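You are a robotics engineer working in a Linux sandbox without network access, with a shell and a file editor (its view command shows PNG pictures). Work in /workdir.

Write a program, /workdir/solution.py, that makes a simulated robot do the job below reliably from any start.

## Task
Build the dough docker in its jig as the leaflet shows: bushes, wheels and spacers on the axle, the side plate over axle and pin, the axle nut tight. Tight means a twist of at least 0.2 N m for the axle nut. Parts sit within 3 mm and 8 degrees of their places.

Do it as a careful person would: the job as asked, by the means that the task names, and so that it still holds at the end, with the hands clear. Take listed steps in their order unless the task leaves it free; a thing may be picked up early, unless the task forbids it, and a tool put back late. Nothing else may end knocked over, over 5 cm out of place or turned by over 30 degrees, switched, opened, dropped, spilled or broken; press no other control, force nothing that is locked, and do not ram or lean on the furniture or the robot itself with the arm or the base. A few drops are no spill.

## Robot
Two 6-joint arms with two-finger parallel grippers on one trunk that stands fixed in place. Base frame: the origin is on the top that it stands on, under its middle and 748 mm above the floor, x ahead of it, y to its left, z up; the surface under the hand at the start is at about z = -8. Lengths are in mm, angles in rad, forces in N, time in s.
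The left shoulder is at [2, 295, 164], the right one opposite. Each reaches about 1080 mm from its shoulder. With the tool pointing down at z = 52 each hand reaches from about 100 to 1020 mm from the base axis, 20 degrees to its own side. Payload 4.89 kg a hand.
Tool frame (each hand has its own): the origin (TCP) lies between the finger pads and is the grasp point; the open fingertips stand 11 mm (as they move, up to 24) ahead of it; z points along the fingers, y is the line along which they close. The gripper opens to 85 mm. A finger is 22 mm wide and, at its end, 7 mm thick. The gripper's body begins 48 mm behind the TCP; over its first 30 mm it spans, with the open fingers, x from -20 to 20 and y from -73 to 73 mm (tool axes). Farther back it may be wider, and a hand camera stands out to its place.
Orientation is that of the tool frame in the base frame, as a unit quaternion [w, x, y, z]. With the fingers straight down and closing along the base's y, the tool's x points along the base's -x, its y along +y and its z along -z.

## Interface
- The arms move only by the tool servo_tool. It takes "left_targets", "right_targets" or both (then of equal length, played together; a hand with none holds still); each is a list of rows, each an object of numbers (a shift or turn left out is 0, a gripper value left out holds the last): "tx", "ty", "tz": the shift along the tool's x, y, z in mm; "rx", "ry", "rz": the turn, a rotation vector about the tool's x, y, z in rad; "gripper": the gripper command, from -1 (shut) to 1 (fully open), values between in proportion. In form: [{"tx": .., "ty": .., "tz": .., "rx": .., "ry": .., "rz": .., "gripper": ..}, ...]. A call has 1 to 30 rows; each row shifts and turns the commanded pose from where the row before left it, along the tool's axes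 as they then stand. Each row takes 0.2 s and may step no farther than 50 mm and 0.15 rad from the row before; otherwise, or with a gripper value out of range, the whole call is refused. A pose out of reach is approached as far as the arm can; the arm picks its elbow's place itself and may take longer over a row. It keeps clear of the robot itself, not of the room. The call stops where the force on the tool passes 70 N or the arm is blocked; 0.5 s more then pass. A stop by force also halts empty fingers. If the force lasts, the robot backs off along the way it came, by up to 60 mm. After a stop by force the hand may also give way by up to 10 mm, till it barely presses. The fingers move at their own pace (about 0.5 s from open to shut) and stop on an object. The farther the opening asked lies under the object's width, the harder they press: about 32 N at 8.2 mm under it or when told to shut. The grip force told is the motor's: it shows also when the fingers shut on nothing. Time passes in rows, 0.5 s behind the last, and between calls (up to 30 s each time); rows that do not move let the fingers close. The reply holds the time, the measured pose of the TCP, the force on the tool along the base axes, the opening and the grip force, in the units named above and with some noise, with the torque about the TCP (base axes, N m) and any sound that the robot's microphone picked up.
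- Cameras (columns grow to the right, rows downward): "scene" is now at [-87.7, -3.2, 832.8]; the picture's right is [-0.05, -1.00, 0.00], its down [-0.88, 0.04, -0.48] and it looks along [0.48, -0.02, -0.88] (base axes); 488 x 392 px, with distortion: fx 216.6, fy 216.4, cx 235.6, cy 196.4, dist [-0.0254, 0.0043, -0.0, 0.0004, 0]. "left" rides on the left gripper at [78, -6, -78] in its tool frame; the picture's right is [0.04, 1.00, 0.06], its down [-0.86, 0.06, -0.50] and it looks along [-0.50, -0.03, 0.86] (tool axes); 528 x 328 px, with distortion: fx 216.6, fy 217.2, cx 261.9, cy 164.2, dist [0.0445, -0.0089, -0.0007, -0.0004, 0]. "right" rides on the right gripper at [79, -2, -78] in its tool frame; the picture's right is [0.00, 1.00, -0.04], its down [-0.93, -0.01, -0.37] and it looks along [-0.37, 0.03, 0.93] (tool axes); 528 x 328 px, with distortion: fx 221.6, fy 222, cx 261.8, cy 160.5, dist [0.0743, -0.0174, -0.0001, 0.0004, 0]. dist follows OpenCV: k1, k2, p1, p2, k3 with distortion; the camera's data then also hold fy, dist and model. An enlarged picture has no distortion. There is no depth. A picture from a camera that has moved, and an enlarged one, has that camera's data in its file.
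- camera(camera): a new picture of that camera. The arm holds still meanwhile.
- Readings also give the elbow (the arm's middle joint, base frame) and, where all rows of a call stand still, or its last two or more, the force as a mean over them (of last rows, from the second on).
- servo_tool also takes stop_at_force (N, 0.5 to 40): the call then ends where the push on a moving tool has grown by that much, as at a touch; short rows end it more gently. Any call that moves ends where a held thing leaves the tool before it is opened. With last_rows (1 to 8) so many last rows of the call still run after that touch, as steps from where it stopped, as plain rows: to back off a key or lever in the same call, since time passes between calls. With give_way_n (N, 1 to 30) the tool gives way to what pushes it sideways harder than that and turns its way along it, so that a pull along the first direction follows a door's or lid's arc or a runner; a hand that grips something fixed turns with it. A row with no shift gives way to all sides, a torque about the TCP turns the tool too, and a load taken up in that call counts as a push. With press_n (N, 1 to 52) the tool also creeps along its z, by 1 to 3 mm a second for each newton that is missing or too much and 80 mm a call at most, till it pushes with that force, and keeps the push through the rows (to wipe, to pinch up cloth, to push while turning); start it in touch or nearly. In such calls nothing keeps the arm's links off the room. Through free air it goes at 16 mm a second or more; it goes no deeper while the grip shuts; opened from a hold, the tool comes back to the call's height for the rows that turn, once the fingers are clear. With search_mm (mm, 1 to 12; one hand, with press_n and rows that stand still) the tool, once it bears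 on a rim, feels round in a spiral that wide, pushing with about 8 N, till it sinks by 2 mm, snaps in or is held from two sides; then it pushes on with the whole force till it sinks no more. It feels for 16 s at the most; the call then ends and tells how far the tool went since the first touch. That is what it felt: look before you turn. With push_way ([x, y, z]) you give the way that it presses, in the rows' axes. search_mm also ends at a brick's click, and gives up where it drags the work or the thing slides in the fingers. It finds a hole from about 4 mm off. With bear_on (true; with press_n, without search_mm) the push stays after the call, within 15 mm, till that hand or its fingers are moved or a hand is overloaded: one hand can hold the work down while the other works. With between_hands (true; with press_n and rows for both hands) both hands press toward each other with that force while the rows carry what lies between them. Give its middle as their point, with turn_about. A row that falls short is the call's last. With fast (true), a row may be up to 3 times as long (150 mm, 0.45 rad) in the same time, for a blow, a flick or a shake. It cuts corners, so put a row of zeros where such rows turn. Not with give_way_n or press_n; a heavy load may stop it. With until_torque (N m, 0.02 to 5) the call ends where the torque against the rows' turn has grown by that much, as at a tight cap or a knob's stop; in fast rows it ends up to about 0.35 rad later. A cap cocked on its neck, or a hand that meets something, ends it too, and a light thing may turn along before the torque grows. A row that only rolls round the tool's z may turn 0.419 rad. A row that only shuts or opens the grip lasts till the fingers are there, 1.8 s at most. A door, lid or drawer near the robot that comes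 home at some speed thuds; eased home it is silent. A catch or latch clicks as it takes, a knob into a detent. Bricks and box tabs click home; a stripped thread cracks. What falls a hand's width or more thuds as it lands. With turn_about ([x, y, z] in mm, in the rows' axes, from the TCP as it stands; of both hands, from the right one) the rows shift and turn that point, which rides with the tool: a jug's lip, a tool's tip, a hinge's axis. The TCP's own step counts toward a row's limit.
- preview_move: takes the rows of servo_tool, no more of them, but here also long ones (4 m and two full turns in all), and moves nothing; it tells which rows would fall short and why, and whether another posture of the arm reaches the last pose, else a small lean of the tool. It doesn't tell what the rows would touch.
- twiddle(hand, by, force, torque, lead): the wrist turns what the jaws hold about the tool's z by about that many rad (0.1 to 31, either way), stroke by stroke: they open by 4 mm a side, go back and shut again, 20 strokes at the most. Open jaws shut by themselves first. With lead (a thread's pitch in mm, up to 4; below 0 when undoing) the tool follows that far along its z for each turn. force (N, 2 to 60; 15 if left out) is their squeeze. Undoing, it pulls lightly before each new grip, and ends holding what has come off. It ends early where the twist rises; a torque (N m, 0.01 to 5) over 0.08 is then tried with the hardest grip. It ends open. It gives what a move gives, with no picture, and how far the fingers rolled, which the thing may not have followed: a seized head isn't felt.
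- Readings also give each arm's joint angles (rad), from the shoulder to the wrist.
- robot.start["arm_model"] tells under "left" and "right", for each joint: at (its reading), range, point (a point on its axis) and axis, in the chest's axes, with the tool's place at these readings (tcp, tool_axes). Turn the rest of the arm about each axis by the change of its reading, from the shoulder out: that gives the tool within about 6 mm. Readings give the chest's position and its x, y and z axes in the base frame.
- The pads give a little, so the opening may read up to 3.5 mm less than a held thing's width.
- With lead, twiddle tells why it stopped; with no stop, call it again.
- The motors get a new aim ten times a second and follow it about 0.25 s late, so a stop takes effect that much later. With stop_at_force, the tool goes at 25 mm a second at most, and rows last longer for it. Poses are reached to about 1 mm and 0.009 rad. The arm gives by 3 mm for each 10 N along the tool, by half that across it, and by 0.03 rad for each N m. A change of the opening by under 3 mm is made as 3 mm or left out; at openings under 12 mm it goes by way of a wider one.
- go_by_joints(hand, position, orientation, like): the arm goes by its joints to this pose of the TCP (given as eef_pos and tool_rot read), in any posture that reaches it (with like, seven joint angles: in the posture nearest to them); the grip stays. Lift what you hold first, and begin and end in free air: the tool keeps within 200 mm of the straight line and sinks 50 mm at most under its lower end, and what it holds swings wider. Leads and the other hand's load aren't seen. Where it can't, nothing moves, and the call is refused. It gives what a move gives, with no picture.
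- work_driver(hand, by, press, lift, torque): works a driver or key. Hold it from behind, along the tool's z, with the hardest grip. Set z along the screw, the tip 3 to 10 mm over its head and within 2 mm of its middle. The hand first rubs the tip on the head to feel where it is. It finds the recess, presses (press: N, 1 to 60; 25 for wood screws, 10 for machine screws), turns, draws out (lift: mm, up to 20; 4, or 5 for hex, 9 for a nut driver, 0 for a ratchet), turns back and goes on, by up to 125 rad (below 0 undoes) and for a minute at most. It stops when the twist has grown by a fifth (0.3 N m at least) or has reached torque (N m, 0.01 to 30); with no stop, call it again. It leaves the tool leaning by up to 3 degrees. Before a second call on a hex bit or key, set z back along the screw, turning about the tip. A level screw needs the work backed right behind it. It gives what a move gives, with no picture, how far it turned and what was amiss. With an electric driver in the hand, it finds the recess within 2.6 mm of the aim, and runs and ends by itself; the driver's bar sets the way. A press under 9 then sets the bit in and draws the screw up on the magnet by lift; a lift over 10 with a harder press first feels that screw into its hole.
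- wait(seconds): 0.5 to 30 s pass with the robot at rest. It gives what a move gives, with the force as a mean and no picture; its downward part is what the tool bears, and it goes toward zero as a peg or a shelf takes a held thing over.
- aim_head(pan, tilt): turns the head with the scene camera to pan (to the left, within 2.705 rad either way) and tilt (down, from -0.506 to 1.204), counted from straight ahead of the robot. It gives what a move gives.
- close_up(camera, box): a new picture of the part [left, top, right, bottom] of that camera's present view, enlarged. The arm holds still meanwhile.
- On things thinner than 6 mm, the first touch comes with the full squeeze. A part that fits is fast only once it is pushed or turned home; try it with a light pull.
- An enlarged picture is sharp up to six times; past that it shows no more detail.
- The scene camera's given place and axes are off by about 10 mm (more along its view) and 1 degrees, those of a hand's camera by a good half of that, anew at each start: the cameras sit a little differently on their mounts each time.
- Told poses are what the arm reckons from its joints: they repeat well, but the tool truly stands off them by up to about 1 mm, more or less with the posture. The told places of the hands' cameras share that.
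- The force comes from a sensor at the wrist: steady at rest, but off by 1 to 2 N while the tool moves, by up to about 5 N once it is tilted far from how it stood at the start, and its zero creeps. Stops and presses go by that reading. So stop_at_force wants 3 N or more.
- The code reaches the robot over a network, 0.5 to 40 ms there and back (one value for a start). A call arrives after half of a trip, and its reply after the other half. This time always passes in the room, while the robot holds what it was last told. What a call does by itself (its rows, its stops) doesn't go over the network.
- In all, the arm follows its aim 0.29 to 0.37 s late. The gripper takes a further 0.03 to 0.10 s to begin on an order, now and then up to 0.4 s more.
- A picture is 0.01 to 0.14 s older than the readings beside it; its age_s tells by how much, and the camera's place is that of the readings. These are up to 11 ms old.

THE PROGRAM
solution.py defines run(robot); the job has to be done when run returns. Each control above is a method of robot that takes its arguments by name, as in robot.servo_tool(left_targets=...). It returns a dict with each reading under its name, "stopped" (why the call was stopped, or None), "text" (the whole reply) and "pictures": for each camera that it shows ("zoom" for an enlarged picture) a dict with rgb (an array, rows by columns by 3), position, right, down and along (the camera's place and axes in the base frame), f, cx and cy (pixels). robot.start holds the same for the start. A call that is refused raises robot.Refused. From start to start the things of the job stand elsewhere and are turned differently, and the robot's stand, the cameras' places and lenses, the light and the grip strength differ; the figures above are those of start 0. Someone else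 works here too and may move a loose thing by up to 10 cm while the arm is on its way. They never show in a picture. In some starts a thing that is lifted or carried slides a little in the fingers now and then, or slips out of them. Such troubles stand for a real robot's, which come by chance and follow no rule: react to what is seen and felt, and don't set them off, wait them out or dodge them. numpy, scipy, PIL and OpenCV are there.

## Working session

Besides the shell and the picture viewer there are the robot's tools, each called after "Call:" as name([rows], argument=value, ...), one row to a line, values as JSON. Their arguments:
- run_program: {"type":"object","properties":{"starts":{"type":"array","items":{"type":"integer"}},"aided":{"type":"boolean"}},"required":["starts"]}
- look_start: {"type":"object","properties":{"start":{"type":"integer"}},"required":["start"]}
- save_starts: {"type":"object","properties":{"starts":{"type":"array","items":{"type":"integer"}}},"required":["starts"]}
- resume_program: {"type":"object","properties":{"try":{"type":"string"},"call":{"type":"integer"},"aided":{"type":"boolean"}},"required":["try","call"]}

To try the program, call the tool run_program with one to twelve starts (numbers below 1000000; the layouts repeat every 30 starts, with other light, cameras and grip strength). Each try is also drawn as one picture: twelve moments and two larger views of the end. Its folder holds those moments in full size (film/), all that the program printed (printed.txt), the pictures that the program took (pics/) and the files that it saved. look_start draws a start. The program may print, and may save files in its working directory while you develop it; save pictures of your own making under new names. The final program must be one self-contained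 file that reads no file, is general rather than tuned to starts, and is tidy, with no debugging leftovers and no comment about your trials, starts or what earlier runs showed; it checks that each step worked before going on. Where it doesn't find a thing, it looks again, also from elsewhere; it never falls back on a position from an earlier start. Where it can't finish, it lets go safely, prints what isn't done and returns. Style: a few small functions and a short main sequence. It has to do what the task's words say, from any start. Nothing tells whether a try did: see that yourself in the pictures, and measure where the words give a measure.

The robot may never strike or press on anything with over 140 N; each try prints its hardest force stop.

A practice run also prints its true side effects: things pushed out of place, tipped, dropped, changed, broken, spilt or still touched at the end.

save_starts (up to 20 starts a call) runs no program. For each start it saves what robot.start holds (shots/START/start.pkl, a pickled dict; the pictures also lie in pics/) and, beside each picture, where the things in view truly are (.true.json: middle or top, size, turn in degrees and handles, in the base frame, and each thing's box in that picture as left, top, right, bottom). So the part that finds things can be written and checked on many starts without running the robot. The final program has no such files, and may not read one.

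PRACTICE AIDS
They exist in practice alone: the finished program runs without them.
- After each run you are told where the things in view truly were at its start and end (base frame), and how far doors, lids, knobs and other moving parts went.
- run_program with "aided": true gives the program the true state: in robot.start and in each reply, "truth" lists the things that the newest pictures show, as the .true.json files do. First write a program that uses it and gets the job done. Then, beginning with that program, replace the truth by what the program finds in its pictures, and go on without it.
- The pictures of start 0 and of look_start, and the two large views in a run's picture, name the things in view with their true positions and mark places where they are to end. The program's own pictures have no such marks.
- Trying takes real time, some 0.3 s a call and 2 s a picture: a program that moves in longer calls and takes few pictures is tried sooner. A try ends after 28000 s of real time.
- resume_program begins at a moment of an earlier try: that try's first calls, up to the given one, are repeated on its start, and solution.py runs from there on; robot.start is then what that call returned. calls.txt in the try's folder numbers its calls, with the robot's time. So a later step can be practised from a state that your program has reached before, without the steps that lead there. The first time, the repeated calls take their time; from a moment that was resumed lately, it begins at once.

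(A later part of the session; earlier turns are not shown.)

```bash
cd /workdir/dev && wc -l p*.py && cat p0_head.py p1_vision.py
```

```text
   45 p0_head.py
  345 p1_vision.py
  179 p2_motion.py
  154 p3_bench.py
  424 p4_job.py
   65 p9_debug.py
   12 ph.py
   15 pl.py
    1 plan.py
 1240 total
"""Build the dough docker in its jig: stack the roller, lay the side plate on, tighten the nut.

Lengths are in mm and angles in rad. A thing's place is (x, y, z of its foot, yaw, tilt). A tool pose is
(x, y, z, yaw, lean): fingers down at lean 0, and a positive lean brings the hand camera on top.
"""
import itertools
from collections import namedtuple

import cv2
import numpy as np
from scipy.ndimage import binary_opening, map_coordinates, maximum_filter
from scipy.optimize import least_squares
from scipy.spatial.distance import cdist
from scipy.spatial.transform import Rotation


class Trouble(Exception):
    """A step did not go as planned."""


def turn(yaw):
    c, s = np.cos(yaw), np.sin(yaw)
    return np.array([[c, -s, 0], [s, c, 0], [0, 0, 1]])


def tip(angle):
    c, s = np.cos(angle), np.sin(angle)
    return np.array([[c, 0, s], [0, 1, 0], [-s, 0, c]])


def wrap(angle, period=2 * np.pi):
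    return (angle + period / 2) % period - period / 2


def best(options):
    """What the best of these (merit, thing) pairs holds; None if there are none."""
    return max(options, key=lambda option: option[0], default=(0, None))[1]


def raised(pose, dz):
    pose = np.array(pose, float)
    pose[2] += dz
    return pose


# ---------------------------------------------------------------- the things' shapes

def circle(radius, z, x=0, y=0, count=32):
    angle = np.linspace(0, 2 * np.pi, count + 1)
    return np.c_[x + radius * np.cos(angle), y + radius * np.sin(angle), np.full(count + 1, z)]


def stroke(corners, count):
    sides = [np.linspace(a, b, count, endpoint=False) for a, b in zip(corners, corners[1:])]
    return np.vstack(sides + [corners[-1]])


def oblong(x0, x1, half, z, count=10):
    return stroke([(x0, -half, z), (x1, -half, z), (x1, half, z), (x0, half, z), (x0, -half, z)], count)


BORE = [(7.0, 0), (5.9, 1.2)]
SPIKE = stroke([(19, -2.8, 7.5), (27.6, -1.5, 7.5), (27.6, 1.5, 7.5), (19, 2.8, 7.5)], 3)

# A shape is a list of (outline, depth): a solid that reaches so far down from its outline, or at
# depth 0 only a line. All but the leaflet share one scale, which is measured at the jig.
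SHAPES = {
    "bush": [(circle(9.1, 10, count=48), 10)] + [(circle(r, 10 - d, count=24), 0) for r, d in BORE],
    "spacer": [(circle(11.8, 10, count=48), 10)] + [(circle(r, 10 - d, count=24), 0) for r, d in BORE],
    "wheel": [(circle(17.2, 14), 4)] + [(circle(r, 14 - d, count=20), 0) for r, d in BORE]
             + [(SPIKE @ turn(k * np.pi / 5), 0) for k in range(10)],
    "nut": [(circle(12.95, 15, count=48), 10), (circle(6.5, 4.9, count=24), 5)]
           + [(circle(r, z, count=16), 0) for r, z in ((4.3, 15), (3.3, 14), (4.3, -0.2), (3.3, -0.2))],
    "plate": [(oblong(-39, 39, 13, 5, 14), 5)] + [(circle(3.8, 5, x, count=20), 0) for x in (-26, 26)],
    "jig": [(oblong(-34.7, 205, 50, 14.4, 24), 0)]
           + [(circle(3.4, 17, x, y, 8), 0) for x in (-24, 110) for y in (-39, 39)]
           + [(stroke([(30, w, 22), (-w, w, 22), (-w, -w, 22), (30, -w, 22)], 6), 0) for w in (13, 23.4)],
    "frame": [(circle(5.15, 152.2), 30), (circle(3.1, 166.2, count=12), 14), (circle(1.9, 167.5, count=16), 0),
              (oblong(47, 57, 13, 151.8), 30), (circle(3.1, 160.4, 52, count=16), 8.6),
              (circle(2.0, 161.5, 52, count=16), 0)],
    "leaflet": [(stroke([(-97, -212, 3), (58, -212, 267), (58, 212, 267), (-97, 212, 3), (-97, -212, 3)], 40), 0)],
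}
SYMMETRY = {"wheel": np.pi / 5, "plate": np.pi}
RADIUS = {"bush": 9.1, "spacer": 11.8, "wheel": 27.6, "nut": 13, "plate": 39}
HEIGHT = {"bush": 10, "spacer": 10, "wheel": 14, "nut": 15, "plate": 5}
WAIST = {"bush": 5, "spacer": 5, "wheel": 7, "nut": 10, "plate": 2.5}
# The tilts at which a part is looked for: one that has fallen may lean, stand on its rim or lie upside down.
TILTS = {"bush": (0, 0.5, 1, np.pi / 2), "spacer": (0, 0.5, 1, np.pi / 2), "wheel": (0, 0.3, 0.65),
         "nut": (0, 0.66, np.pi / 2, 2.5, np.pi), "plate": (0, 0.22, 0.5)}

# How a part is known: the least evidence from afar, the low and high ends of its usual tint, and the mix of log
# colours in which it stands out from the table. A tint is log(red / green), log(green / blue) and
# log(brightness / that of the surroundings).
LOOKS = {"bush": (0.76, (-0.4, -0.3, -9), (0.12, 0.3, -0.45), (-1, -1, -1)),
         "spacer": (0.66, (0.38, -9, -9), (9, 9, 9), (1, -1, 0)),
         "wheel": (0.54, (-0.35, -0.3, -9), (0.25, 0.35, 9), (1, 1, 1)),
         "nut": (0.84, (-0.3, 0.35, -9), (0.45, 9, 9), (0.2, 0.8, -1)),
         "plate": (0.64, (-0.45, -0.35, -9), (0.3, 0.35, 9), (0, 0, 0))}


def hidden(points, eye, outline, depth):
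    """Which points have this convex solid between them and the eye."""
    along = np.diff(outline, axis=0)
    normals = np.cross(along / np.linalg.norm(along, axis=1)[:, None], [0, 0, 1])
    limits = np.r_[(normals * outline[1:]).sum(1) - 0.05, outline[0, 2] - 1.5, depth - outline[0, 2]]
    normals = np.vstack([normals, [0, 0, 1], [0, 0, -1]])
    rate = (eye - points) @ normals.T + 1e-9
    crossing = (limits - points @ normals.T) / rate
    return np.where(rate < 0, crossing, 0).max(1) < np.where(rate > 0, crossing, 1).min(1)


def tilting(kind, tilt):
    """The turn and the shift that tilt a shape about its waist and keep its lowest point at its foot."""
    if not tilt:
        return np.eye(3), np.zeros(3)
    corners = np.vstack([outline - [0, 0, dz] for outline, depth in SHAPES[kind]
                         for dz in (0, 14 if kind == "wheel" and depth else depth)])
    return tip(tilt), np.array([-WAIST[kind] * np.sin(tilt), 0, -(corners @ tip(tilt)[2]).min()])


def edges(kind, place, scale, eye):
    """The edges of a thing that show from the eye, as short segments, tilted but not yet placed."""
    axes, shift = tilting(kind, place[4])
    eye, lines = ((eye - place[:3]) @ turn(place[3]) / scale - shift) @ axes, []
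    for outline, depth in SHAPES[kind]:
        lines.append(outline)
        if 5 <= depth < 20:
            lines.append(outline - [0, 0, depth])
        if depth > 5:
            facing = np.cross(np.diff(outline, axis=0), eye - outline[1:])[:, 2] < 0
            lines += [stroke([p, p - [0, 0, depth]], int(depth / 3))
                      for p in outline[:-1][facing != np.roll(facing, 1)]]
    segments = np.vstack([np.stack([points[:-1], points[1:]], 1) for points in lines])
    for outline, depth in SHAPES[kind]:
        if depth:
            segments = segments[~hidden(segments.mean(1), eye, outline, depth)]
    return segments @ axes.T + shift


def change(kind, old, new):
    """The least shift, turn and tilt that bring a part from one place to the other."""
    period = 2 * np.pi if 0 < new[4] < np.pi else SYMMETRY.get(kind, 1e-6)
    return np.r_[(new - old)[:3], wrap(new[3] - old[3], period), new[4] - old[4]]


def placed(points, place, scale):
    return scale * np.asarray(points) @ turn(place[3]).T + place[:3]


# ---------------------------------------------------------------- seeing

def gradients(layers):
    """The products xx, xy, yy of the colour gradients."""
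    smooth = cv2.GaussianBlur(np.sqrt(layers + 8), (0, 0), 1)
    x, y = cv2.Sobel(smooth, -1, 1, 0) / 8, cv2.Sobel(smooth, -1, 0, 1) / 8
    return (x * x).sum(2), (x * y).sum(2), (y * y).sum(2)


def doubled(segments):
    """Cosine and sine of twice the angle of each segment's normal."""
    along = segments[:, 1] - segments[:, 0]
    angle = 2 * np.arctan2(along[:, 0], -along[:, 1])
    return np.c_[np.cos(angle), np.sin(angle)]


class View:
    """An enlarged picture. The mount corrects its camera's told place (mm) and axes (0.01 rad).

    A view for brass has yellowness as a fourth layer, in which glints don't hide the outline.
    """

    def __init__(self, picture, mount, brass=False):
        self.picture, self.mount, self.brass, self.rgb = picture, mount, brass, picture["rgb"]
        self.axes = np.array([picture["right"], picture["down"], picture["along"]])
        self.focal, self.middle = picture["f"], np.array([picture["cx"], picture["cy"]])
        yellow = np.log(self.rgb + 5.0) @ LOOKS["nut"][3] * brass
        self.layers = np.float32(np.dstack([self.rgb, 400 * np.clip(yellow - np.median(yellow), 0.1, 0.6) ** 2]))
        self.products = gradients(self.layers)
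        self.grain = 3 * np.median(self.products[0] + self.products[2]) + 1e-3

    @property
    def eye(self):
        return self.picture["position"] + self.mount[:3] @ self.axes

    def project(self, points):
        local = (points - self.eye) @ self.axes.T @ cv2.Rodrigues(self.mount[3:] / 100)[0].T
        return self.middle + self.focal * local[..., :2] / local[..., 2:]

    def shows(self, points):
        pixels = self.project(points)
        return ((pixels > 1) & (pixels < np.array(self.rgb.shape[1::-1]) - 2)).all(-1)

    def colour(self, points):
        column, row = self.project(points).T
        return np.array([map_coordinates(c, [row, column], float, 1, "nearest") for c in self.rgb.transpose(2, 0, 1)]).T

    def plan(self, corner, size, cell):
        """The edges' doubled directions, redrawn on a level grid that starts at this corner."""
        square = np.float32([[0, 0], [size[0], 0], size, [0, size[1]]])
        warp = cv2.getPerspectiveTransform(np.float32(self.project(corner + np.c_[square * cell, [0] * 4])), square)
        blur = 0.4 * cell * self.focal / np.linalg.norm(corner - self.eye)
        layers = cv2.GaussianBlur(self.layers, (0, 0), blur)
        xx, xy, yy = gradients(cv2.warpPerspective(layers, warp, size, borderValue=[np.nan] * 4))
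        floor = 3 * np.nanmedian(np.append(xx + yy, 0)) + 1e-3
        return np.nan_to_num(np.dstack([xx - yy, 2 * xy]) / (xx + yy + floor)[..., None]).astype(np.float32)

    def match(self, kind, guess, scale, reach, yaws, cell):
        """(score, place) for each spot within reach of the guess where the shape fits, best first."""
        level = guess[2] + scale * np.mean([outline[:, 2].mean() for outline, _ in SHAPES[kind]])
        drawn, steps = [], int(reach / cell)
        for yaw in yaws:
            place = np.r_[guess[:3], yaw, guess[4]]
            rays = placed(edges(kind, place, scale, self.eye), place, scale) - self.eye
            drawn.append((self.eye + rays * (level - self.eye[2]) / rays[..., 2:])[..., :2] / cell)
        low = np.vstack(drawn).min((0, 1))
        width, height = (np.vstack(drawn).max((0, 1)) - low).astype(int) + 2
        field = self.plan(np.r_[(low - steps) * cell, level], (width + 2 * steps, height + 2 * steps), cell)
        scores = []
        for segments in drawn:
            column, row = np.round(segments.mean(1) - low).astype(int).T
            weight = np.minimum(np.linalg.norm(segments[:, 1] - segments[:, 0], axis=1), 2)[:, None]
            pattern = weight * (doubled(segments) - np.average(doubled(segments), 0, weight[:, 0]))
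            template = np.zeros((height, width, 2), np.float32)
            np.add.at(template, (row, column), pattern / (pattern * doubled(segments)).sum())
            scores.append(cv2.matchTemplate(field, template, cv2.TM_CCORR))
        best, which = np.max(scores, 0), np.argmax(scores, 0)
        peaks = sorted(zip(*np.nonzero(best == maximum_filter(best, 9))), key=lambda p: -best[p])[:8]
        return [(best[j, i], np.array([guess[0] + (i - steps) * cell, guess[1] + (j - steps) * cell, guess[2],
                                       yaws[which[j, i]], guess[4]])) for j, i in peaks]

    def snap(self, kind, place, scale, reach):
        """For each edge of the shape: its point, the picture's edge next to it, its normal and a weight."""
        segments = edges(kind, place, scale, self.eye)
        pixels = self.project(placed(segments, place, scale))
        normal = (pixels[:, 1] - pixels[:, 0]) @ [[0, 1], [-1, 0]]
        normal /= np.linalg.norm(normal, axis=1)[:, None]
        offset = np.linspace(-2 * reach, 2 * reach, 41)
        probe = pixels.mean(1)[:, None] + offset[:, None] * normal[:, None]
        xx, xy, yy = (map_coordinates(p, [probe[..., 1], probe[..., 0]], order=1) for p in self.products)
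        nx, ny = normal[:, :1], normal[:, 1:]
        strength = np.sqrt(np.abs(xx * nx * nx + 2 * xy * nx * ny + yy * ny * ny))
        strength *= (strength == maximum_filter(strength, (1, 3), mode="constant", cval=np.inf))
        strength *= np.exp(-(offset / reach) ** 2 / 2)
        found = probe[np.arange(len(probe)), strength.argmax(1)]
        return segments.mean(1), found, normal * np.minimum(strength.max(1) / 0.15, 1)[:, None]

    def misfit(self, snapped, place, scale):
        points, found, normal = snapped
        return ((self.project(placed(points, place, scale)) - found) * normal).sum(1)

    def refine(self, kind, place, scale):
        """The place, shifted and turned on its level till the shape lies on the picture's edges."""
        free = np.array([1, 1, 0, 0.03 * (0 < place[4] < np.pi or kind in (*SYMMETRY, "frame")), 0])
        for reach in (3, 1.5):
            snapped = self.snap(kind, place, scale, reach)
            fit = least_squares(lambda x: np.r_[self.misfit(snapped, place + x * free, scale), 0.1 * x],
                                np.zeros(5), loss="cauchy", f_scale=reach / 2)
            place = place + fit.x * free
        return place

    def scores(self, kind, place, scale):
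        """For eight directions, how well the picture's edges run along the shape's, from 0 (chance) to 1."""
        pixels = self.project(placed(edges(kind, place, scale, self.eye), place, scale))
        xx, xy, yy = (map_coordinates(p, pixels.mean(1).T[::-1], order=1) for p in self.products)
        agreement = (np.c_[xx - yy, 2 * xy] * doubled(pixels)).sum(1) / (xx + yy + self.grain)
        lengths = np.linalg.norm(pixels[:, 1] - pixels[:, 0], axis=1)
        weights = lengths * (1 + circle(1, 0, count=8)[1:, :2] @ doubled(pixels).T) ** 3
        return weights @ agreement / weights.sum(1)

    def shades(self, kind, place, scale):
        """The log colours of the pixels within the shape's silhouette, and of those in a band round it."""
        (axes, shift), mask = tilting(kind, place[4]), np.zeros(self.rgb.shape[:2], np.uint8)
        for outline, depth in SHAPES[kind]:
            corners = placed(np.vstack([outline, outline - [0, 0, depth]]) @ axes.T + shift, place, scale)
            cv2.fillConvexPoly(mask, cv2.convexHull(np.int32(16 * self.project(corners))), 1, shift=4)
        band = maximum_filter(mask, 1 + 2 * int(1 + 5 * self.focal / np.linalg.norm(place[:3] - self.eye)))
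        return np.log(self.rgb[mask > 0] + 5.0), np.log(self.rgb[band > mask] + 5.0)

    def evidence(self, kind, place, scale):
        """How much edges and colours speak for such a part at the place."""
        (inside, around), (_, low, high, mix) = self.shades(kind, place, scale), LOOKS[kind]
        if not len(inside) or not len(around):
            return 0
        (red, green, blue), scores = np.median(inside, 0), self.scores(kind, place, scale)
        tint = np.array([red - green, green - blue, green - np.median(around[:, 1])])
        between = (np.median(inside @ mix) + np.median(around @ mix)) / 2
        contrast = np.subtract(*(np.clip(shades @ mix - between, -0.1, 0.1).mean() for shades in (inside, around)))
        strangeness = np.linalg.norm(tint - np.clip(tint, low, high))
        return (scores.min() + scores.mean()) / 2 + 4 * max(contrast - 0.1, 0) - 2.5 * strangeness

    def spot(self, kind, middle, scale, reach, least, tilts=(0,), levels=(0,)):
        """(merit, place) wherever near the middle such a part shows, at one of the tilts and levels."""
        if kind == "nut" and not self.brass:
            return View(self.picture, self.mount, True).spot(kind, middle, scale, reach, least, tilts, levels)
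        found, yaws = [], np.arange(0, np.pi, 0.08 if kind in SYMMETRY else 0.2)
        for tilt, level in itertools.product(tilts, levels):
            askew, guess = 0 < tilt < np.pi, np.r_[raised(middle, level)[:3], 0, tilt]
            for half in [yaws, yaws + np.pi] if askew else [yaws[yaws < SYMMETRY.get(kind, 0.01)]]:
                peaks = self.match(kind, guess, scale, reach, half, 0.8 if reach > 30 else 0.4)
                for place in [self.refine(kind, peak, scale) for fit, peak in peaks if fit >= min(0.35, peaks[0][0])]:
                    evidence = self.evidence(kind, place, scale)
                    collar_shows = kind == "nut" and (self.eye - place[:3]) @ turn(place[3]) @ tip(tilt)[:, 2] < 0
                    if evidence > least:
                        found.append((evidence + 0.05 * (collar_shows or -askew) - 0.004 * level, place))
        return found


def calibrate(sightings, jig, scale, doubt):
    """Fit a camera's mount to its (view, kind) sightings of jig and frame; give their places and scale.

    The doubt, from 0 to 1, tells how far the given place and scale may be changed for that. The fit is made
    several times, each beginning with another half of the sightings, so that false matches are outvoted.
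    """
    spread = np.r_[7, 7, 10, 1.2, 1.2, 1.2, doubt * np.array([30, 30, 8, 0.1, 0, 0.04, 1, 1, 0, 0.01, 0])]
    prior, random = np.r_[np.zeros(6), jig, scale, np.zeros(5)], np.random.default_rng(0)

    def unpack(x):
        x = prior + x * spread
        sightings[0][0].mount[:] = x[:6]
        return {"jig": x[6:11], "frame": x[6:11] + x[12:]}, x[11]

    def misfit(x, snaps, reach):
        places, size = unpack(x)
        return np.concatenate([view.misfit(snapped, places[kind], size) for view, kind, snapped in snaps]
                              + [np.repeat(x * reach / 3, 16)])

    def improve(x, chosen, search, reach):
        (places, size), snaps = unpack(x), []
        for view, kind in chosen:
            place = places[kind]
            if search:
                yaws = place[3] + np.linspace(-1, 1, 9) * search / 600
                place = view.match(kind, place, size, search, yaws, 1.2 if kind == "jig" else 0.5)[0][1]
            snaps.append((view, kind, view.snap(kind, place, size, reach)))
        loss = "soft_l1" if search else "cauchy"
        return least_squares(misfit, x, loss=loss, f_scale=reach / 2, args=(snaps, reach)).x

    fits = [(0, np.zeros(17))]
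    for attempt in range(12):
        half = [sightings[k] for k in random.permutation(len(sightings))[::2]]
        fit = improve(best(fits) * (attempt % 2), half, 50, 5)
        for search, reach in ((20, 4), (0, 4), (8, 3), (0, 3), (0, 2), (0, 1.5), (0, 1.5)):
            fit = improve(fit, sightings, search, reach)
        places, scale = unpack(fit)
        fits.append((np.mean([view.scores(kind, places[kind], scale) for view, kind in sightings]), fit))
    if max(score for score, _ in fits) < 0.5:
        raise Trouble("the pictures of the jig do not agree")
    return unpack(best(fits))


class Camera:
    """One camera, with the correction of its mount."""

    def __init__(self, robot, name, arm=None):
        self.robot, self.name, self.arm = robot, name, arm
        self.mount, self.lens = np.zeros(6), robot.start["pictures"][name]
        origin, axes = self.carrier()
        self.offset = (self.lens["position"] - origin) @ axes
        self.axes = np.array([self.lens[k] for k in ("right", "down", "along")]) @ axes

    def carrier(self):
        return (self.arm.read("eef_pos"), self.arm.axes) if self.arm else (np.zeros(3), np.eye(3))

    def slope(self, place):
        """How far the line of sight to this place runs along x and y for each mm that it rises."""
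        origin, axes = self.carrier()
        ray = origin + axes @ self.offset - raised(place, 8)[:3]
        return ray[:2] / ray[2]

    def look(self, points, margin):
        """A close-up of these points and a level margin round them, or None if they are out of view."""
        points = np.vstack([np.atleast_2d(points) + margin * np.array([x, y, 0])
                            for x, y in ((1, 0), (0, 1), (-1, 0), (0, -1))])
        origin, axes = self.carrier()
        local = ((points - origin) @ axes - self.offset) @ self.axes.T - self.mount[:3]
        local = local @ cv2.Rodrigues(self.mount[3:] / 100)[0].T
        pixels = [self.lens["cx"], self.lens["cy"]] + self.lens["f"] * local[:, :2] / local[:, 2:]
        size, middle = np.array(self.lens["rgb"].shape[1::-1]), (pixels.min(0) + pixels.max(0)) / 2
        if local[:, 2].min() < 20 or (middle < 0).any() or (middle > size).any():
            return None
        least = max(1 / 6, self.lens["f"] / local[:, 2].mean() / 5)
        half = size / 2 * np.clip(1.08 * (np.ptp(pixels, axis=0) / size).max(), least, 0.95)
        middle = np.clip(middle, half, size - half)
        reply = self.robot.close_up(camera=self.name, box=[float(v) for v in np.r_[middle - half, middle + half]])
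        return View(reply["pictures"]["zoom"], self.mount)

    def look_at(self, kind, place, scale, margin):
        return self.look(placed(np.vstack([outline for outline, _ in SHAPES[kind]]), place, scale), margin)
```

```bash
cd /workdir/dev && cat p2_motion.py p3_bench.py
```

```text
# ---------------------------------------------------------------- the arms

SIDE = {"left": 1, "right": -1}
DOWN = np.diag([-1.0, 1.0, -1.0])
UPPER_ARM, FOREARM, WRIST_OFFSET, WRIST_LINK, TOOL_LENGTH = 425, 392, 134, 100, 242
JOINT_LIMITS = np.array([[-2.2, -1.5, 0.3, -1.0, 0.4, -2.95], [2.2, 1.7, 2.76, 4.6, 2.75, 2.95]])
MAST = [((0, 0, 20), (0, 0, 170), 48), ((-20, 0, 200), (-110, 0, 800), 45)]
ROW_KEYS = ("tx", "ty", "tz", "rx", "ry", "rz")


def tool_axes(pose):
    return turn(pose[3]) @ DOWN @ tip(pose[4])


def fingertip(gap):
    """How far the fingertips stand ahead of the TCP at this opening."""
    return np.interp(gap, [0, 22, 35, 50, 65, 75, 85], [24, 24.2, 23.3, 21.1, 17.8, 14.8, 11])


def balls(capsules):
    """Rows of (x, y, z, radius) that fill the given (end, end, radius) capsules."""
    return np.vstack([np.linspace([*a, r], [*b, r], int(np.linalg.norm(np.subtract(a, b)) / r) + 2)
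                      for a, b, r in capsules])


def hand_balls(pose, gap, load=0):
    """Balls that fill the hand with its camera and a load of this radius."""
    half, end = gap / 2, fingertip(gap)
    capsules = [((0, -25, -68), (0, 25, -68), 20), ((0, 0, -112), (0, 0, -260), 43),
                ((-45, 0, -98), (-45, 0, -115), 23), ((45, 0, -108), (86, 0, -92), 25)]
    if load:
        capsules.append(((5 - load, 0, end - 4), (load - 5, 0, end - 4), 5))
    for s in (-1, 1):
        capsules += [((-8, s * (half + 4), end - 4), (8, s * (half + 4), end - 4), 4),
                     ((0, s * (half + 7), end - 14), (0, s * (half + 7), end - 45), 9),
                     ((0, s * (half + 15), end - 52), (0, s * (46 + half / 4), -60), 17)]
    body = balls(capsules)
    body[:, :3] = body[:, :3] @ tool_axes(pose).T + pose[:3]
    return body


def gap_between(a, b):
    return (cdist(a[:, :3], b[:, :3]) - a[:, 3:] - b[:, 3]).min()


def line(a, b, step=40):
    """The poses that lead from a to b in even steps."""
    span = np.subtract(b, a)
    count = max(np.linalg.norm(span[:3]) / step, np.linalg.norm(span[3:]) / 0.13)
    return np.linspace(a, b, int(count) + 2)[1:]


class Arm:
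    """One arm: its readings, its geometry and its moves."""

    def __init__(self, robot, side):
        self.robot, self.side, self.reading = robot, side, robot.start
        self.base = np.add(robot.start["chest position"], robot.start["arm_model"][side]["point"][0])
        self.camera = Camera(robot, side, self)
        self.lookouts = self.parked = None  # its poses for searching the table, and its body at the first of them
        self.frame = self.scale = None  # the docker frame's place and size, as this hand has measured them
        self.holds = self.hold = None  # the kind of part in the fingers, and its place against the hand

    def read(self, name):
        return np.array(self.reading[f"{self.side}_{name}"])

    @property
    def gap(self):
        return float(self.read("finger_gap"))

    @property
    def axes(self):
        return Rotation.from_quat(np.roll(self.read("tool_rot"), -1)).as_matrix()

    @property
    def pose(self):
        axes = self.axes
        yaw, lean = np.arctan2(-axes[0, 1], axes[1, 1]), np.arctan2(axes[2, 0], -axes[2, 2])
        return self.unwound([*self.read("eef_pos"), yaw, lean])

    @property
    def load(self):
        return np.r_[placed(self.hold[:3], self.pose, 1), self.pose[3] + self.hold[3], 0]

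    def hand(self, pose, gap):
        return hand_balls(pose, gap, RADIUS.get(self.holds, 0))

    def body(self, pose):
        """Balls that fill what the other arm has to keep off, with this one at the pose."""
        arm = np.vstack([balls(self.posture(pose)[1]), hand_balls(pose, 85)])
        return np.vstack([arm + [0, 0, 0, 32], balls(MAST)])

    def unwound(self, pose):
        """The same pose, with its yaw counted from the middle of the wrist's range."""
        pose, (joints, _) = np.array(pose, float), self.posture(pose)
        middle = SIDE[self.side] * (joints[5] - joints[0])
        pose[3] = middle + wrap(pose[3] - middle)
        return pose

    def posture(self, pose):
        """The joint angles at this pose, elbow up, and the links as capsules from the base out."""
        mirror, axes = np.diag([1, -SIDE[self.side], 1]), tool_axes(pose)
        wrist = pose[:3] - TOOL_LENGTH * axes[:, 2]
        x, y, z = mirror @ (wrist - self.base)
        ahead = np.sqrt(max(x * x + y * y - WRIST_OFFSET ** 2, 0))
        pan = np.arctan2(y, x) - np.arctan2(WRIST_OFFSET, ahead)
        rest = turn(-pan) @ mirror @ axes @ mirror @ DOWN
        pitch, bend, roll = Rotation.from_matrix(rest).as_euler("YXZ")
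        out, up = ahead - WRIST_LINK * np.cos(pitch), z + WRIST_LINK * np.sin(pitch)
        fold = np.arccos(np.clip((out ** 2 + up ** 2 - UPPER_ARM ** 2 - FOREARM ** 2)
                                 / (2 * UPPER_ARM * FOREARM), -1, 1))
        lift = np.arctan2(out, up) - np.arctan2(FOREARM * np.sin(fold), UPPER_ARM + FOREARM * np.cos(fold))
        ex, ez = UPPER_ARM * np.sin(lift), UPPER_ARM * np.cos(lift)
        links = [((0, 0, -130), (0, 0, 0), 72), ((0, 0, 0), (0, 155, 0), 62), ((0, 138, 0), (ex, 138, ez), 52),
                 ((ex, 25, ez), (ex, 145, ez), 60), ((ex, 7, ez), (out, 7, up), 42),
                 ((out, -10, up), (out, WRIST_OFFSET, up), 45),
                 ((out, WRIST_OFFSET, up), (ahead, WRIST_OFFSET, z), 48)]
        frame = mirror @ turn(pan)
        return (np.array([pan, lift, fold, lift + fold - pitch, np.pi / 2 - bend, -roll]),
                [(self.base + frame @ a, self.base + frame @ b, r) for a, b, r in links])

    def rows(self, poses):
        """The argument of servo_tool that leads from here through these poses."""
        rows, place, axes = [], self.read("eef_pos"), self.axes
        for pose in poses:
            twist = Rotation.from_matrix(axes.T @ tool_axes(pose)).as_rotvec()
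            rows.append(dict(zip(ROW_KEYS, map(float, [*(axes.T @ (pose[:3] - place)), *twist]))))
            place, axes = pose[:3], tool_axes(pose)
        return {f"{self.side}_targets": rows}

    def reaches(self, poses):
        thinned = poses[::-(len(poses) // 30 + 1)][::-1]
        return "fall short" not in self.robot.preview_move(**self.rows(thinned))["text"]

    def call(self, control, **arguments):
        """Use a control that moves this arm; tell why it stopped, or None."""
        self.reading = getattr(self.robot, control)(**arguments)
        if self.holds and (self.gap < 4 or "left the tool" in (self.reading["stopped"] or "")):
            kind, self.holds = self.holds, None
            raise Trouble(f"the {kind} slipped out of the fingers")
        return self.reading["stopped"]

    def follow(self, poses):
        """Go through the poses, and aim at the last one anew while the hand is off it."""
        for first in range(0, len(poses) + 60, 30):
            stop = self.call("servo_tool", **self.rows(poses[min(first, len(poses) - 1):first + 30]))
            if stop:
                raise Trouble(stop)
            off = np.linalg.norm(self.pose[:3] - poses[:first + 30][-1][:3])
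            if off > 20:
                break
            if off < 2.5 and first + 30 >= len(poses):
                return
        raise Trouble(f"the {self.side} hand fell short")

    def move(self, pose, step=25):
        self.follow(line(self.pose, self.unwound(pose), step))

    def feel(self, pose, force, step=3):
        """Move straight toward the pose; tell whether a touch ended the move."""
        step = max(step, np.linalg.norm(pose[:3] - self.pose[:3]) / 29)
        rows = self.rows(line(self.pose, self.unwound(pose), step))
        stop = self.call("servo_tool", **rows, stop_at_force=force)
        if stop and "force" not in stop:
            raise Trouble(stop)
        return bool(stop)

    def grip(self, gap):
        self.call("servo_tool", **{f"{self.side}_targets": [{"gripper": float(min(gap, 85) / 42.5 - 1)}]})

    def let_go(self):
        self.holds = None
        self.grip(self.gap + 12)

    def search(self):
        """Bear down lightly and feel round till the load sinks."""
        self.call("servo_tool", **{f"{self.side}_targets": [{"tz": 0}] * 2}, press_n=8, search_mm=3)


# ---------------------------------------------------------------- the bench

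HALF_DEPTH, HALF_LENGTH = 448, 615  # of the table, which has walls behind it and beyond its right end
# Boxes (x0, x1, half width, height) that enclose the jig with the docker, the leaning leaflet and the walls.
BULK = {"jig": [(-35, 205, 50, 14.5), (-24, 200, 24, 24), (41, 63, 24, 74), (136, 200, 24, 100), (57, 192, 15, 103),
                (-28, 28, 14, 138), (-22, 22, 22, 138), (-14, 14, 28, 138), (-13, 65, 13, 170)],
        "leaflet": [(x - 101, 100, 214, 1.7 * (x + 16)) for x in range(0, 160, 16)],
        "back wall": [(HALF_DEPTH - 15, 3000, 3000, 3000)], "end wall": [(HALF_LENGTH + 60, 3000, 3000, 3000)]}
# Poses of the left hand (the right one mirrors them) from which, or past which, the table is searched.
LOOKOUTS = [(500, 400, 400, 0, 0), (440, 160, 420, 0, 0), (380, 330, 300, -1.5, 0.3), (400, 480, 300, 0.5, 0.4)]
HOVER = 72


class Bench:
    """The robot at its table: what is known to stand where, and the ways between."""

    def __init__(self, robot):
        self.arms = {side: Arm(robot, side) for side in SIDE}
        self.scene = Camera(robot, "scene")
        self.scale, self.table, self.fixtures = 0.97, np.array([340.0, 0, -5, 0, 0]), {}
        self.parts, self.wood, self.surveyed = [], np.empty((0, 3)), False
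        self.astray = set()  # the kinds of which a part may have fallen
        self.blanks = []  # the places at which a close look showed no part
        self.tried = []  # the grasps tried in the present step
        self.tight = False  # whether the nut has taken the torque
        self.random = np.random.default_rng(0)

    def other(self, arm):
        return next(other for other in self.arms.values() if other is not arm)

    def loaded_arm(self):
        return next((arm for arm in self.arms.values() if arm.holds), None)

    def arm_at_axle(self):
        return next((arm for arm in self.arms.values()
                     if np.linalg.norm((arm.pose - raised(arm.frame, 200))[:3]) < 110), None)

    def room(self, body):
        """How far each of these balls keeps from the fixtures; below 0 where it is in one."""
        room = np.full(len(body), np.inf)
        for name, (place, scale) in self.fixtures.items():
            x, y, z = ((body[:, :3] - place[:3]) @ turn(place[3])).T[:, :, None]
            x0, x1, half, height = scale * np.array(BULK[name]).T
            outside = np.array([np.maximum(x0 - x, x - x1), abs(y) - half, z - height])
            distance = np.linalg.norm(np.maximum(outside, 0), axis=0) + np.minimum(outside.max(0), 0)
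            room = np.minimum(room, distance.min(1) - body[:, 3])
        return room

    def in_the_open(self, points, eye, margin):
        """Which points lie over the table, where the eye sees them past the fixtures."""
        rays = np.linspace(points, points + 0.6 * (eye - points), 60).reshape(-1, 3)
        within = (abs((points - self.table[:3]) @ turn(self.table[3])) < [HALF_DEPTH, HALF_LENGTH, np.inf]).all(-1)
        return within & (self.room(np.c_[rays, np.full(len(rays), margin)]).reshape(60, -1).min(0) > 0)

    def forget(self, place):
        self.parts = [(kind, known) for kind, known in self.parts if np.linalg.norm((known - place)[:2]) > 13]

    def note(self, kind, place):
        self.forget(place)
        self.parts.append((kind, place))

    def scan(self, camera, x, y, reach=140, missed=None):
        """Note the parts and the loose wood seen round this spot. For a missed kind, less evidence will do."""
        middle = np.array([x, y, self.table[2]])
        view = camera.look(middle, reach + 20)
        if view is None:
            return
        found = [(merit, kind, place) for kind, (least, *_) in LOOKS.items()
                 for merit, place in view.spot(kind, middle, self.scale, reach, least - 0.2 * (kind == missed),
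                                               TILTS[kind] if kind in self.astray else (0,))]
        for _, kind, place in sorted(found, key=lambda entry: entry[0]):
            if (self.in_the_open(raised(place, 26)[:3], view.eye, 0)
                    and all(np.linalg.norm((place - blank)[:2]) > 6 for blank in self.blanks)):
                self.note(kind, place)
        steps = np.arange(-reach, reach, 6)
        grid = middle + [(dx, dy, 14) for dx in steps for dy in steps]
        red, green, blue = view.colour(grid).T + 5
        warm = (red > 1.5 * blue) & (red > 1.1 * green) & view.shows(grid) & self.in_the_open(grid, view.eye, 8)
        wood = np.vstack([self.wood, grid[binary_opening(warm.reshape(len(steps), -1), np.ones((2, 2))).ravel()]])
        self.wood = wood[cdist(wood[:, :2], [(0, 0)] + [place[:2] for _, place in self.parts]).min(1) > 22]

    def clutter(self, but=None):
        """Balls that fill the loose things, but for the part at the given place."""
        things = [np.c_[self.wood + [0, 0, dz], np.full(len(self.wood), 4)] for dz in (-8, 12, 32)]
        for kind, place in self.parts:
            if place is not but:
                half, radius = (28, 14) if kind == "plate" else (0, RADIUS[kind] * self.scale)
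                things.append(balls([(*placed([(-half, 0, 5), (half, 0, 5)], place, self.scale), radius)]))
        return np.vstack(things + [balls(MAST)])

    def clearance(self, arm, pose, gap, beside):
        """How far the arm keeps from table, fixtures, itself and the balls beside it; below 0 if out of reach."""
        joints, links = arm.posture(pose)
        if (joints < JOINT_LIMITS[0]).any() or (joints > JOINT_LIMITS[1]).any():
            return -100
        hand, wrist = arm.hand(pose, gap), balls(links[5:])
        whole = np.vstack([hand, wrist, balls(links[2:5])])
        return min(self.room(whole).min(), gap_between(whole, beside), gap_between(hand, balls(links[4:5])) + 15,
                   gap_between(np.vstack([hand, wrist]), balls(links[:3])) - 25,
                   (whole[:, 2] - whole[:, 3])[whole[:, 3] > 18].min() - self.table[2])

    def ease(self, arm, pose, gap, clutter):
        """The least room that the hand has on its way down to the pose, with the other one parked."""
        return min(gap_between(hand_balls(pose, gap), clutter),
                   *(self.clearance(arm, raised(pose, dz), gap, self.other(arm).parked) for dz in (0, HOVER)))

    def routes(self, start, goal):
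        """Ways from start to goal as lists of corners, the plainest first."""
        yield [start, goal]
        low, high = sorted([start, goal], key=lambda pose: pose[2])
        for rise, share in itertools.product((0, 60, 130, 200), (0.7, 0.4, 0)):
            foot = low + share * (high - low) * [1, 1, 0, 1, 1]
            corners = [low, foot, raised(foot, high[2] + rise - low[2]), raised(high, rise), high]
            yield corners if low is start else corners[::-1]
        bound = np.r_[np.maximum(np.maximum(abs(start[:2]), abs(goal[:2])), 480), 500, 9, 1]
        for spread in np.linspace(0.2, 1, 1500):
            detour = spread * self.random.normal([40, 0, 120, 0, 0], [110, 110, 80, 0.6, 0.3], (2, 5))
            yield [start, *np.clip([start, goal] + detour, -bound, bound), goal]

    def rise(self, arm):
        """Draw the hand straight up if it is down among the things."""
        for dz in range(0, 200, 10):
            pose = raised(arm.pose, dz)
            if pose[2] > self.table[2] + HOVER - 10 and self.room(arm.hand(pose, arm.gap)).min() > -3:
                return arm.move(raised(pose, 30)) if dz else None

    def go(self, arm, goal):
        """Bring the hand to the pose by a way that is clear and stays above the loose things."""
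        self.rise(arm)
        start, goal = arm.pose, arm.unwound(goal)
        if (abs(goal - start) < [3, 3, 3, 0.03, 0.03]).all():
            return
        beside = self.other(arm).body(self.other(arm).pose)
        here, there = (self.clearance(arm, pose, arm.gap, beside) for pose in (start, goal))
        needed = min(25, here - 3, max(there - 3, -4))
        lowest = min(start[2], goal[2]) - 1
        ways = (np.vstack([line(a, b) for a, b in zip(corners, corners[1:])]) for corners in self.routes(start, goal))
        clear = (way for way in ways
                 if all(pose[2] > lowest and self.clearance(arm, pose, arm.gap, beside) > needed for pose in way))
        for way in itertools.islice(clear, 25):
            if arm.reaches(way):
                return arm.follow(way)
        raise Trouble(f"the {arm.side} hand finds no clear way")

    def park(self, lookout=0):
        for arm in sorted(self.arms.values(), key=lambda arm: -SIDE[arm.side] * arm.pose[1]):
            self.go(arm, arm.lookouts[lookout])

    def reach(self, arm, goal):
        """Park the other hand, and bring this one to the pose."""
        self.go(self.other(arm), self.other(arm).lookouts[0])
        self.go(arm, goal)
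```

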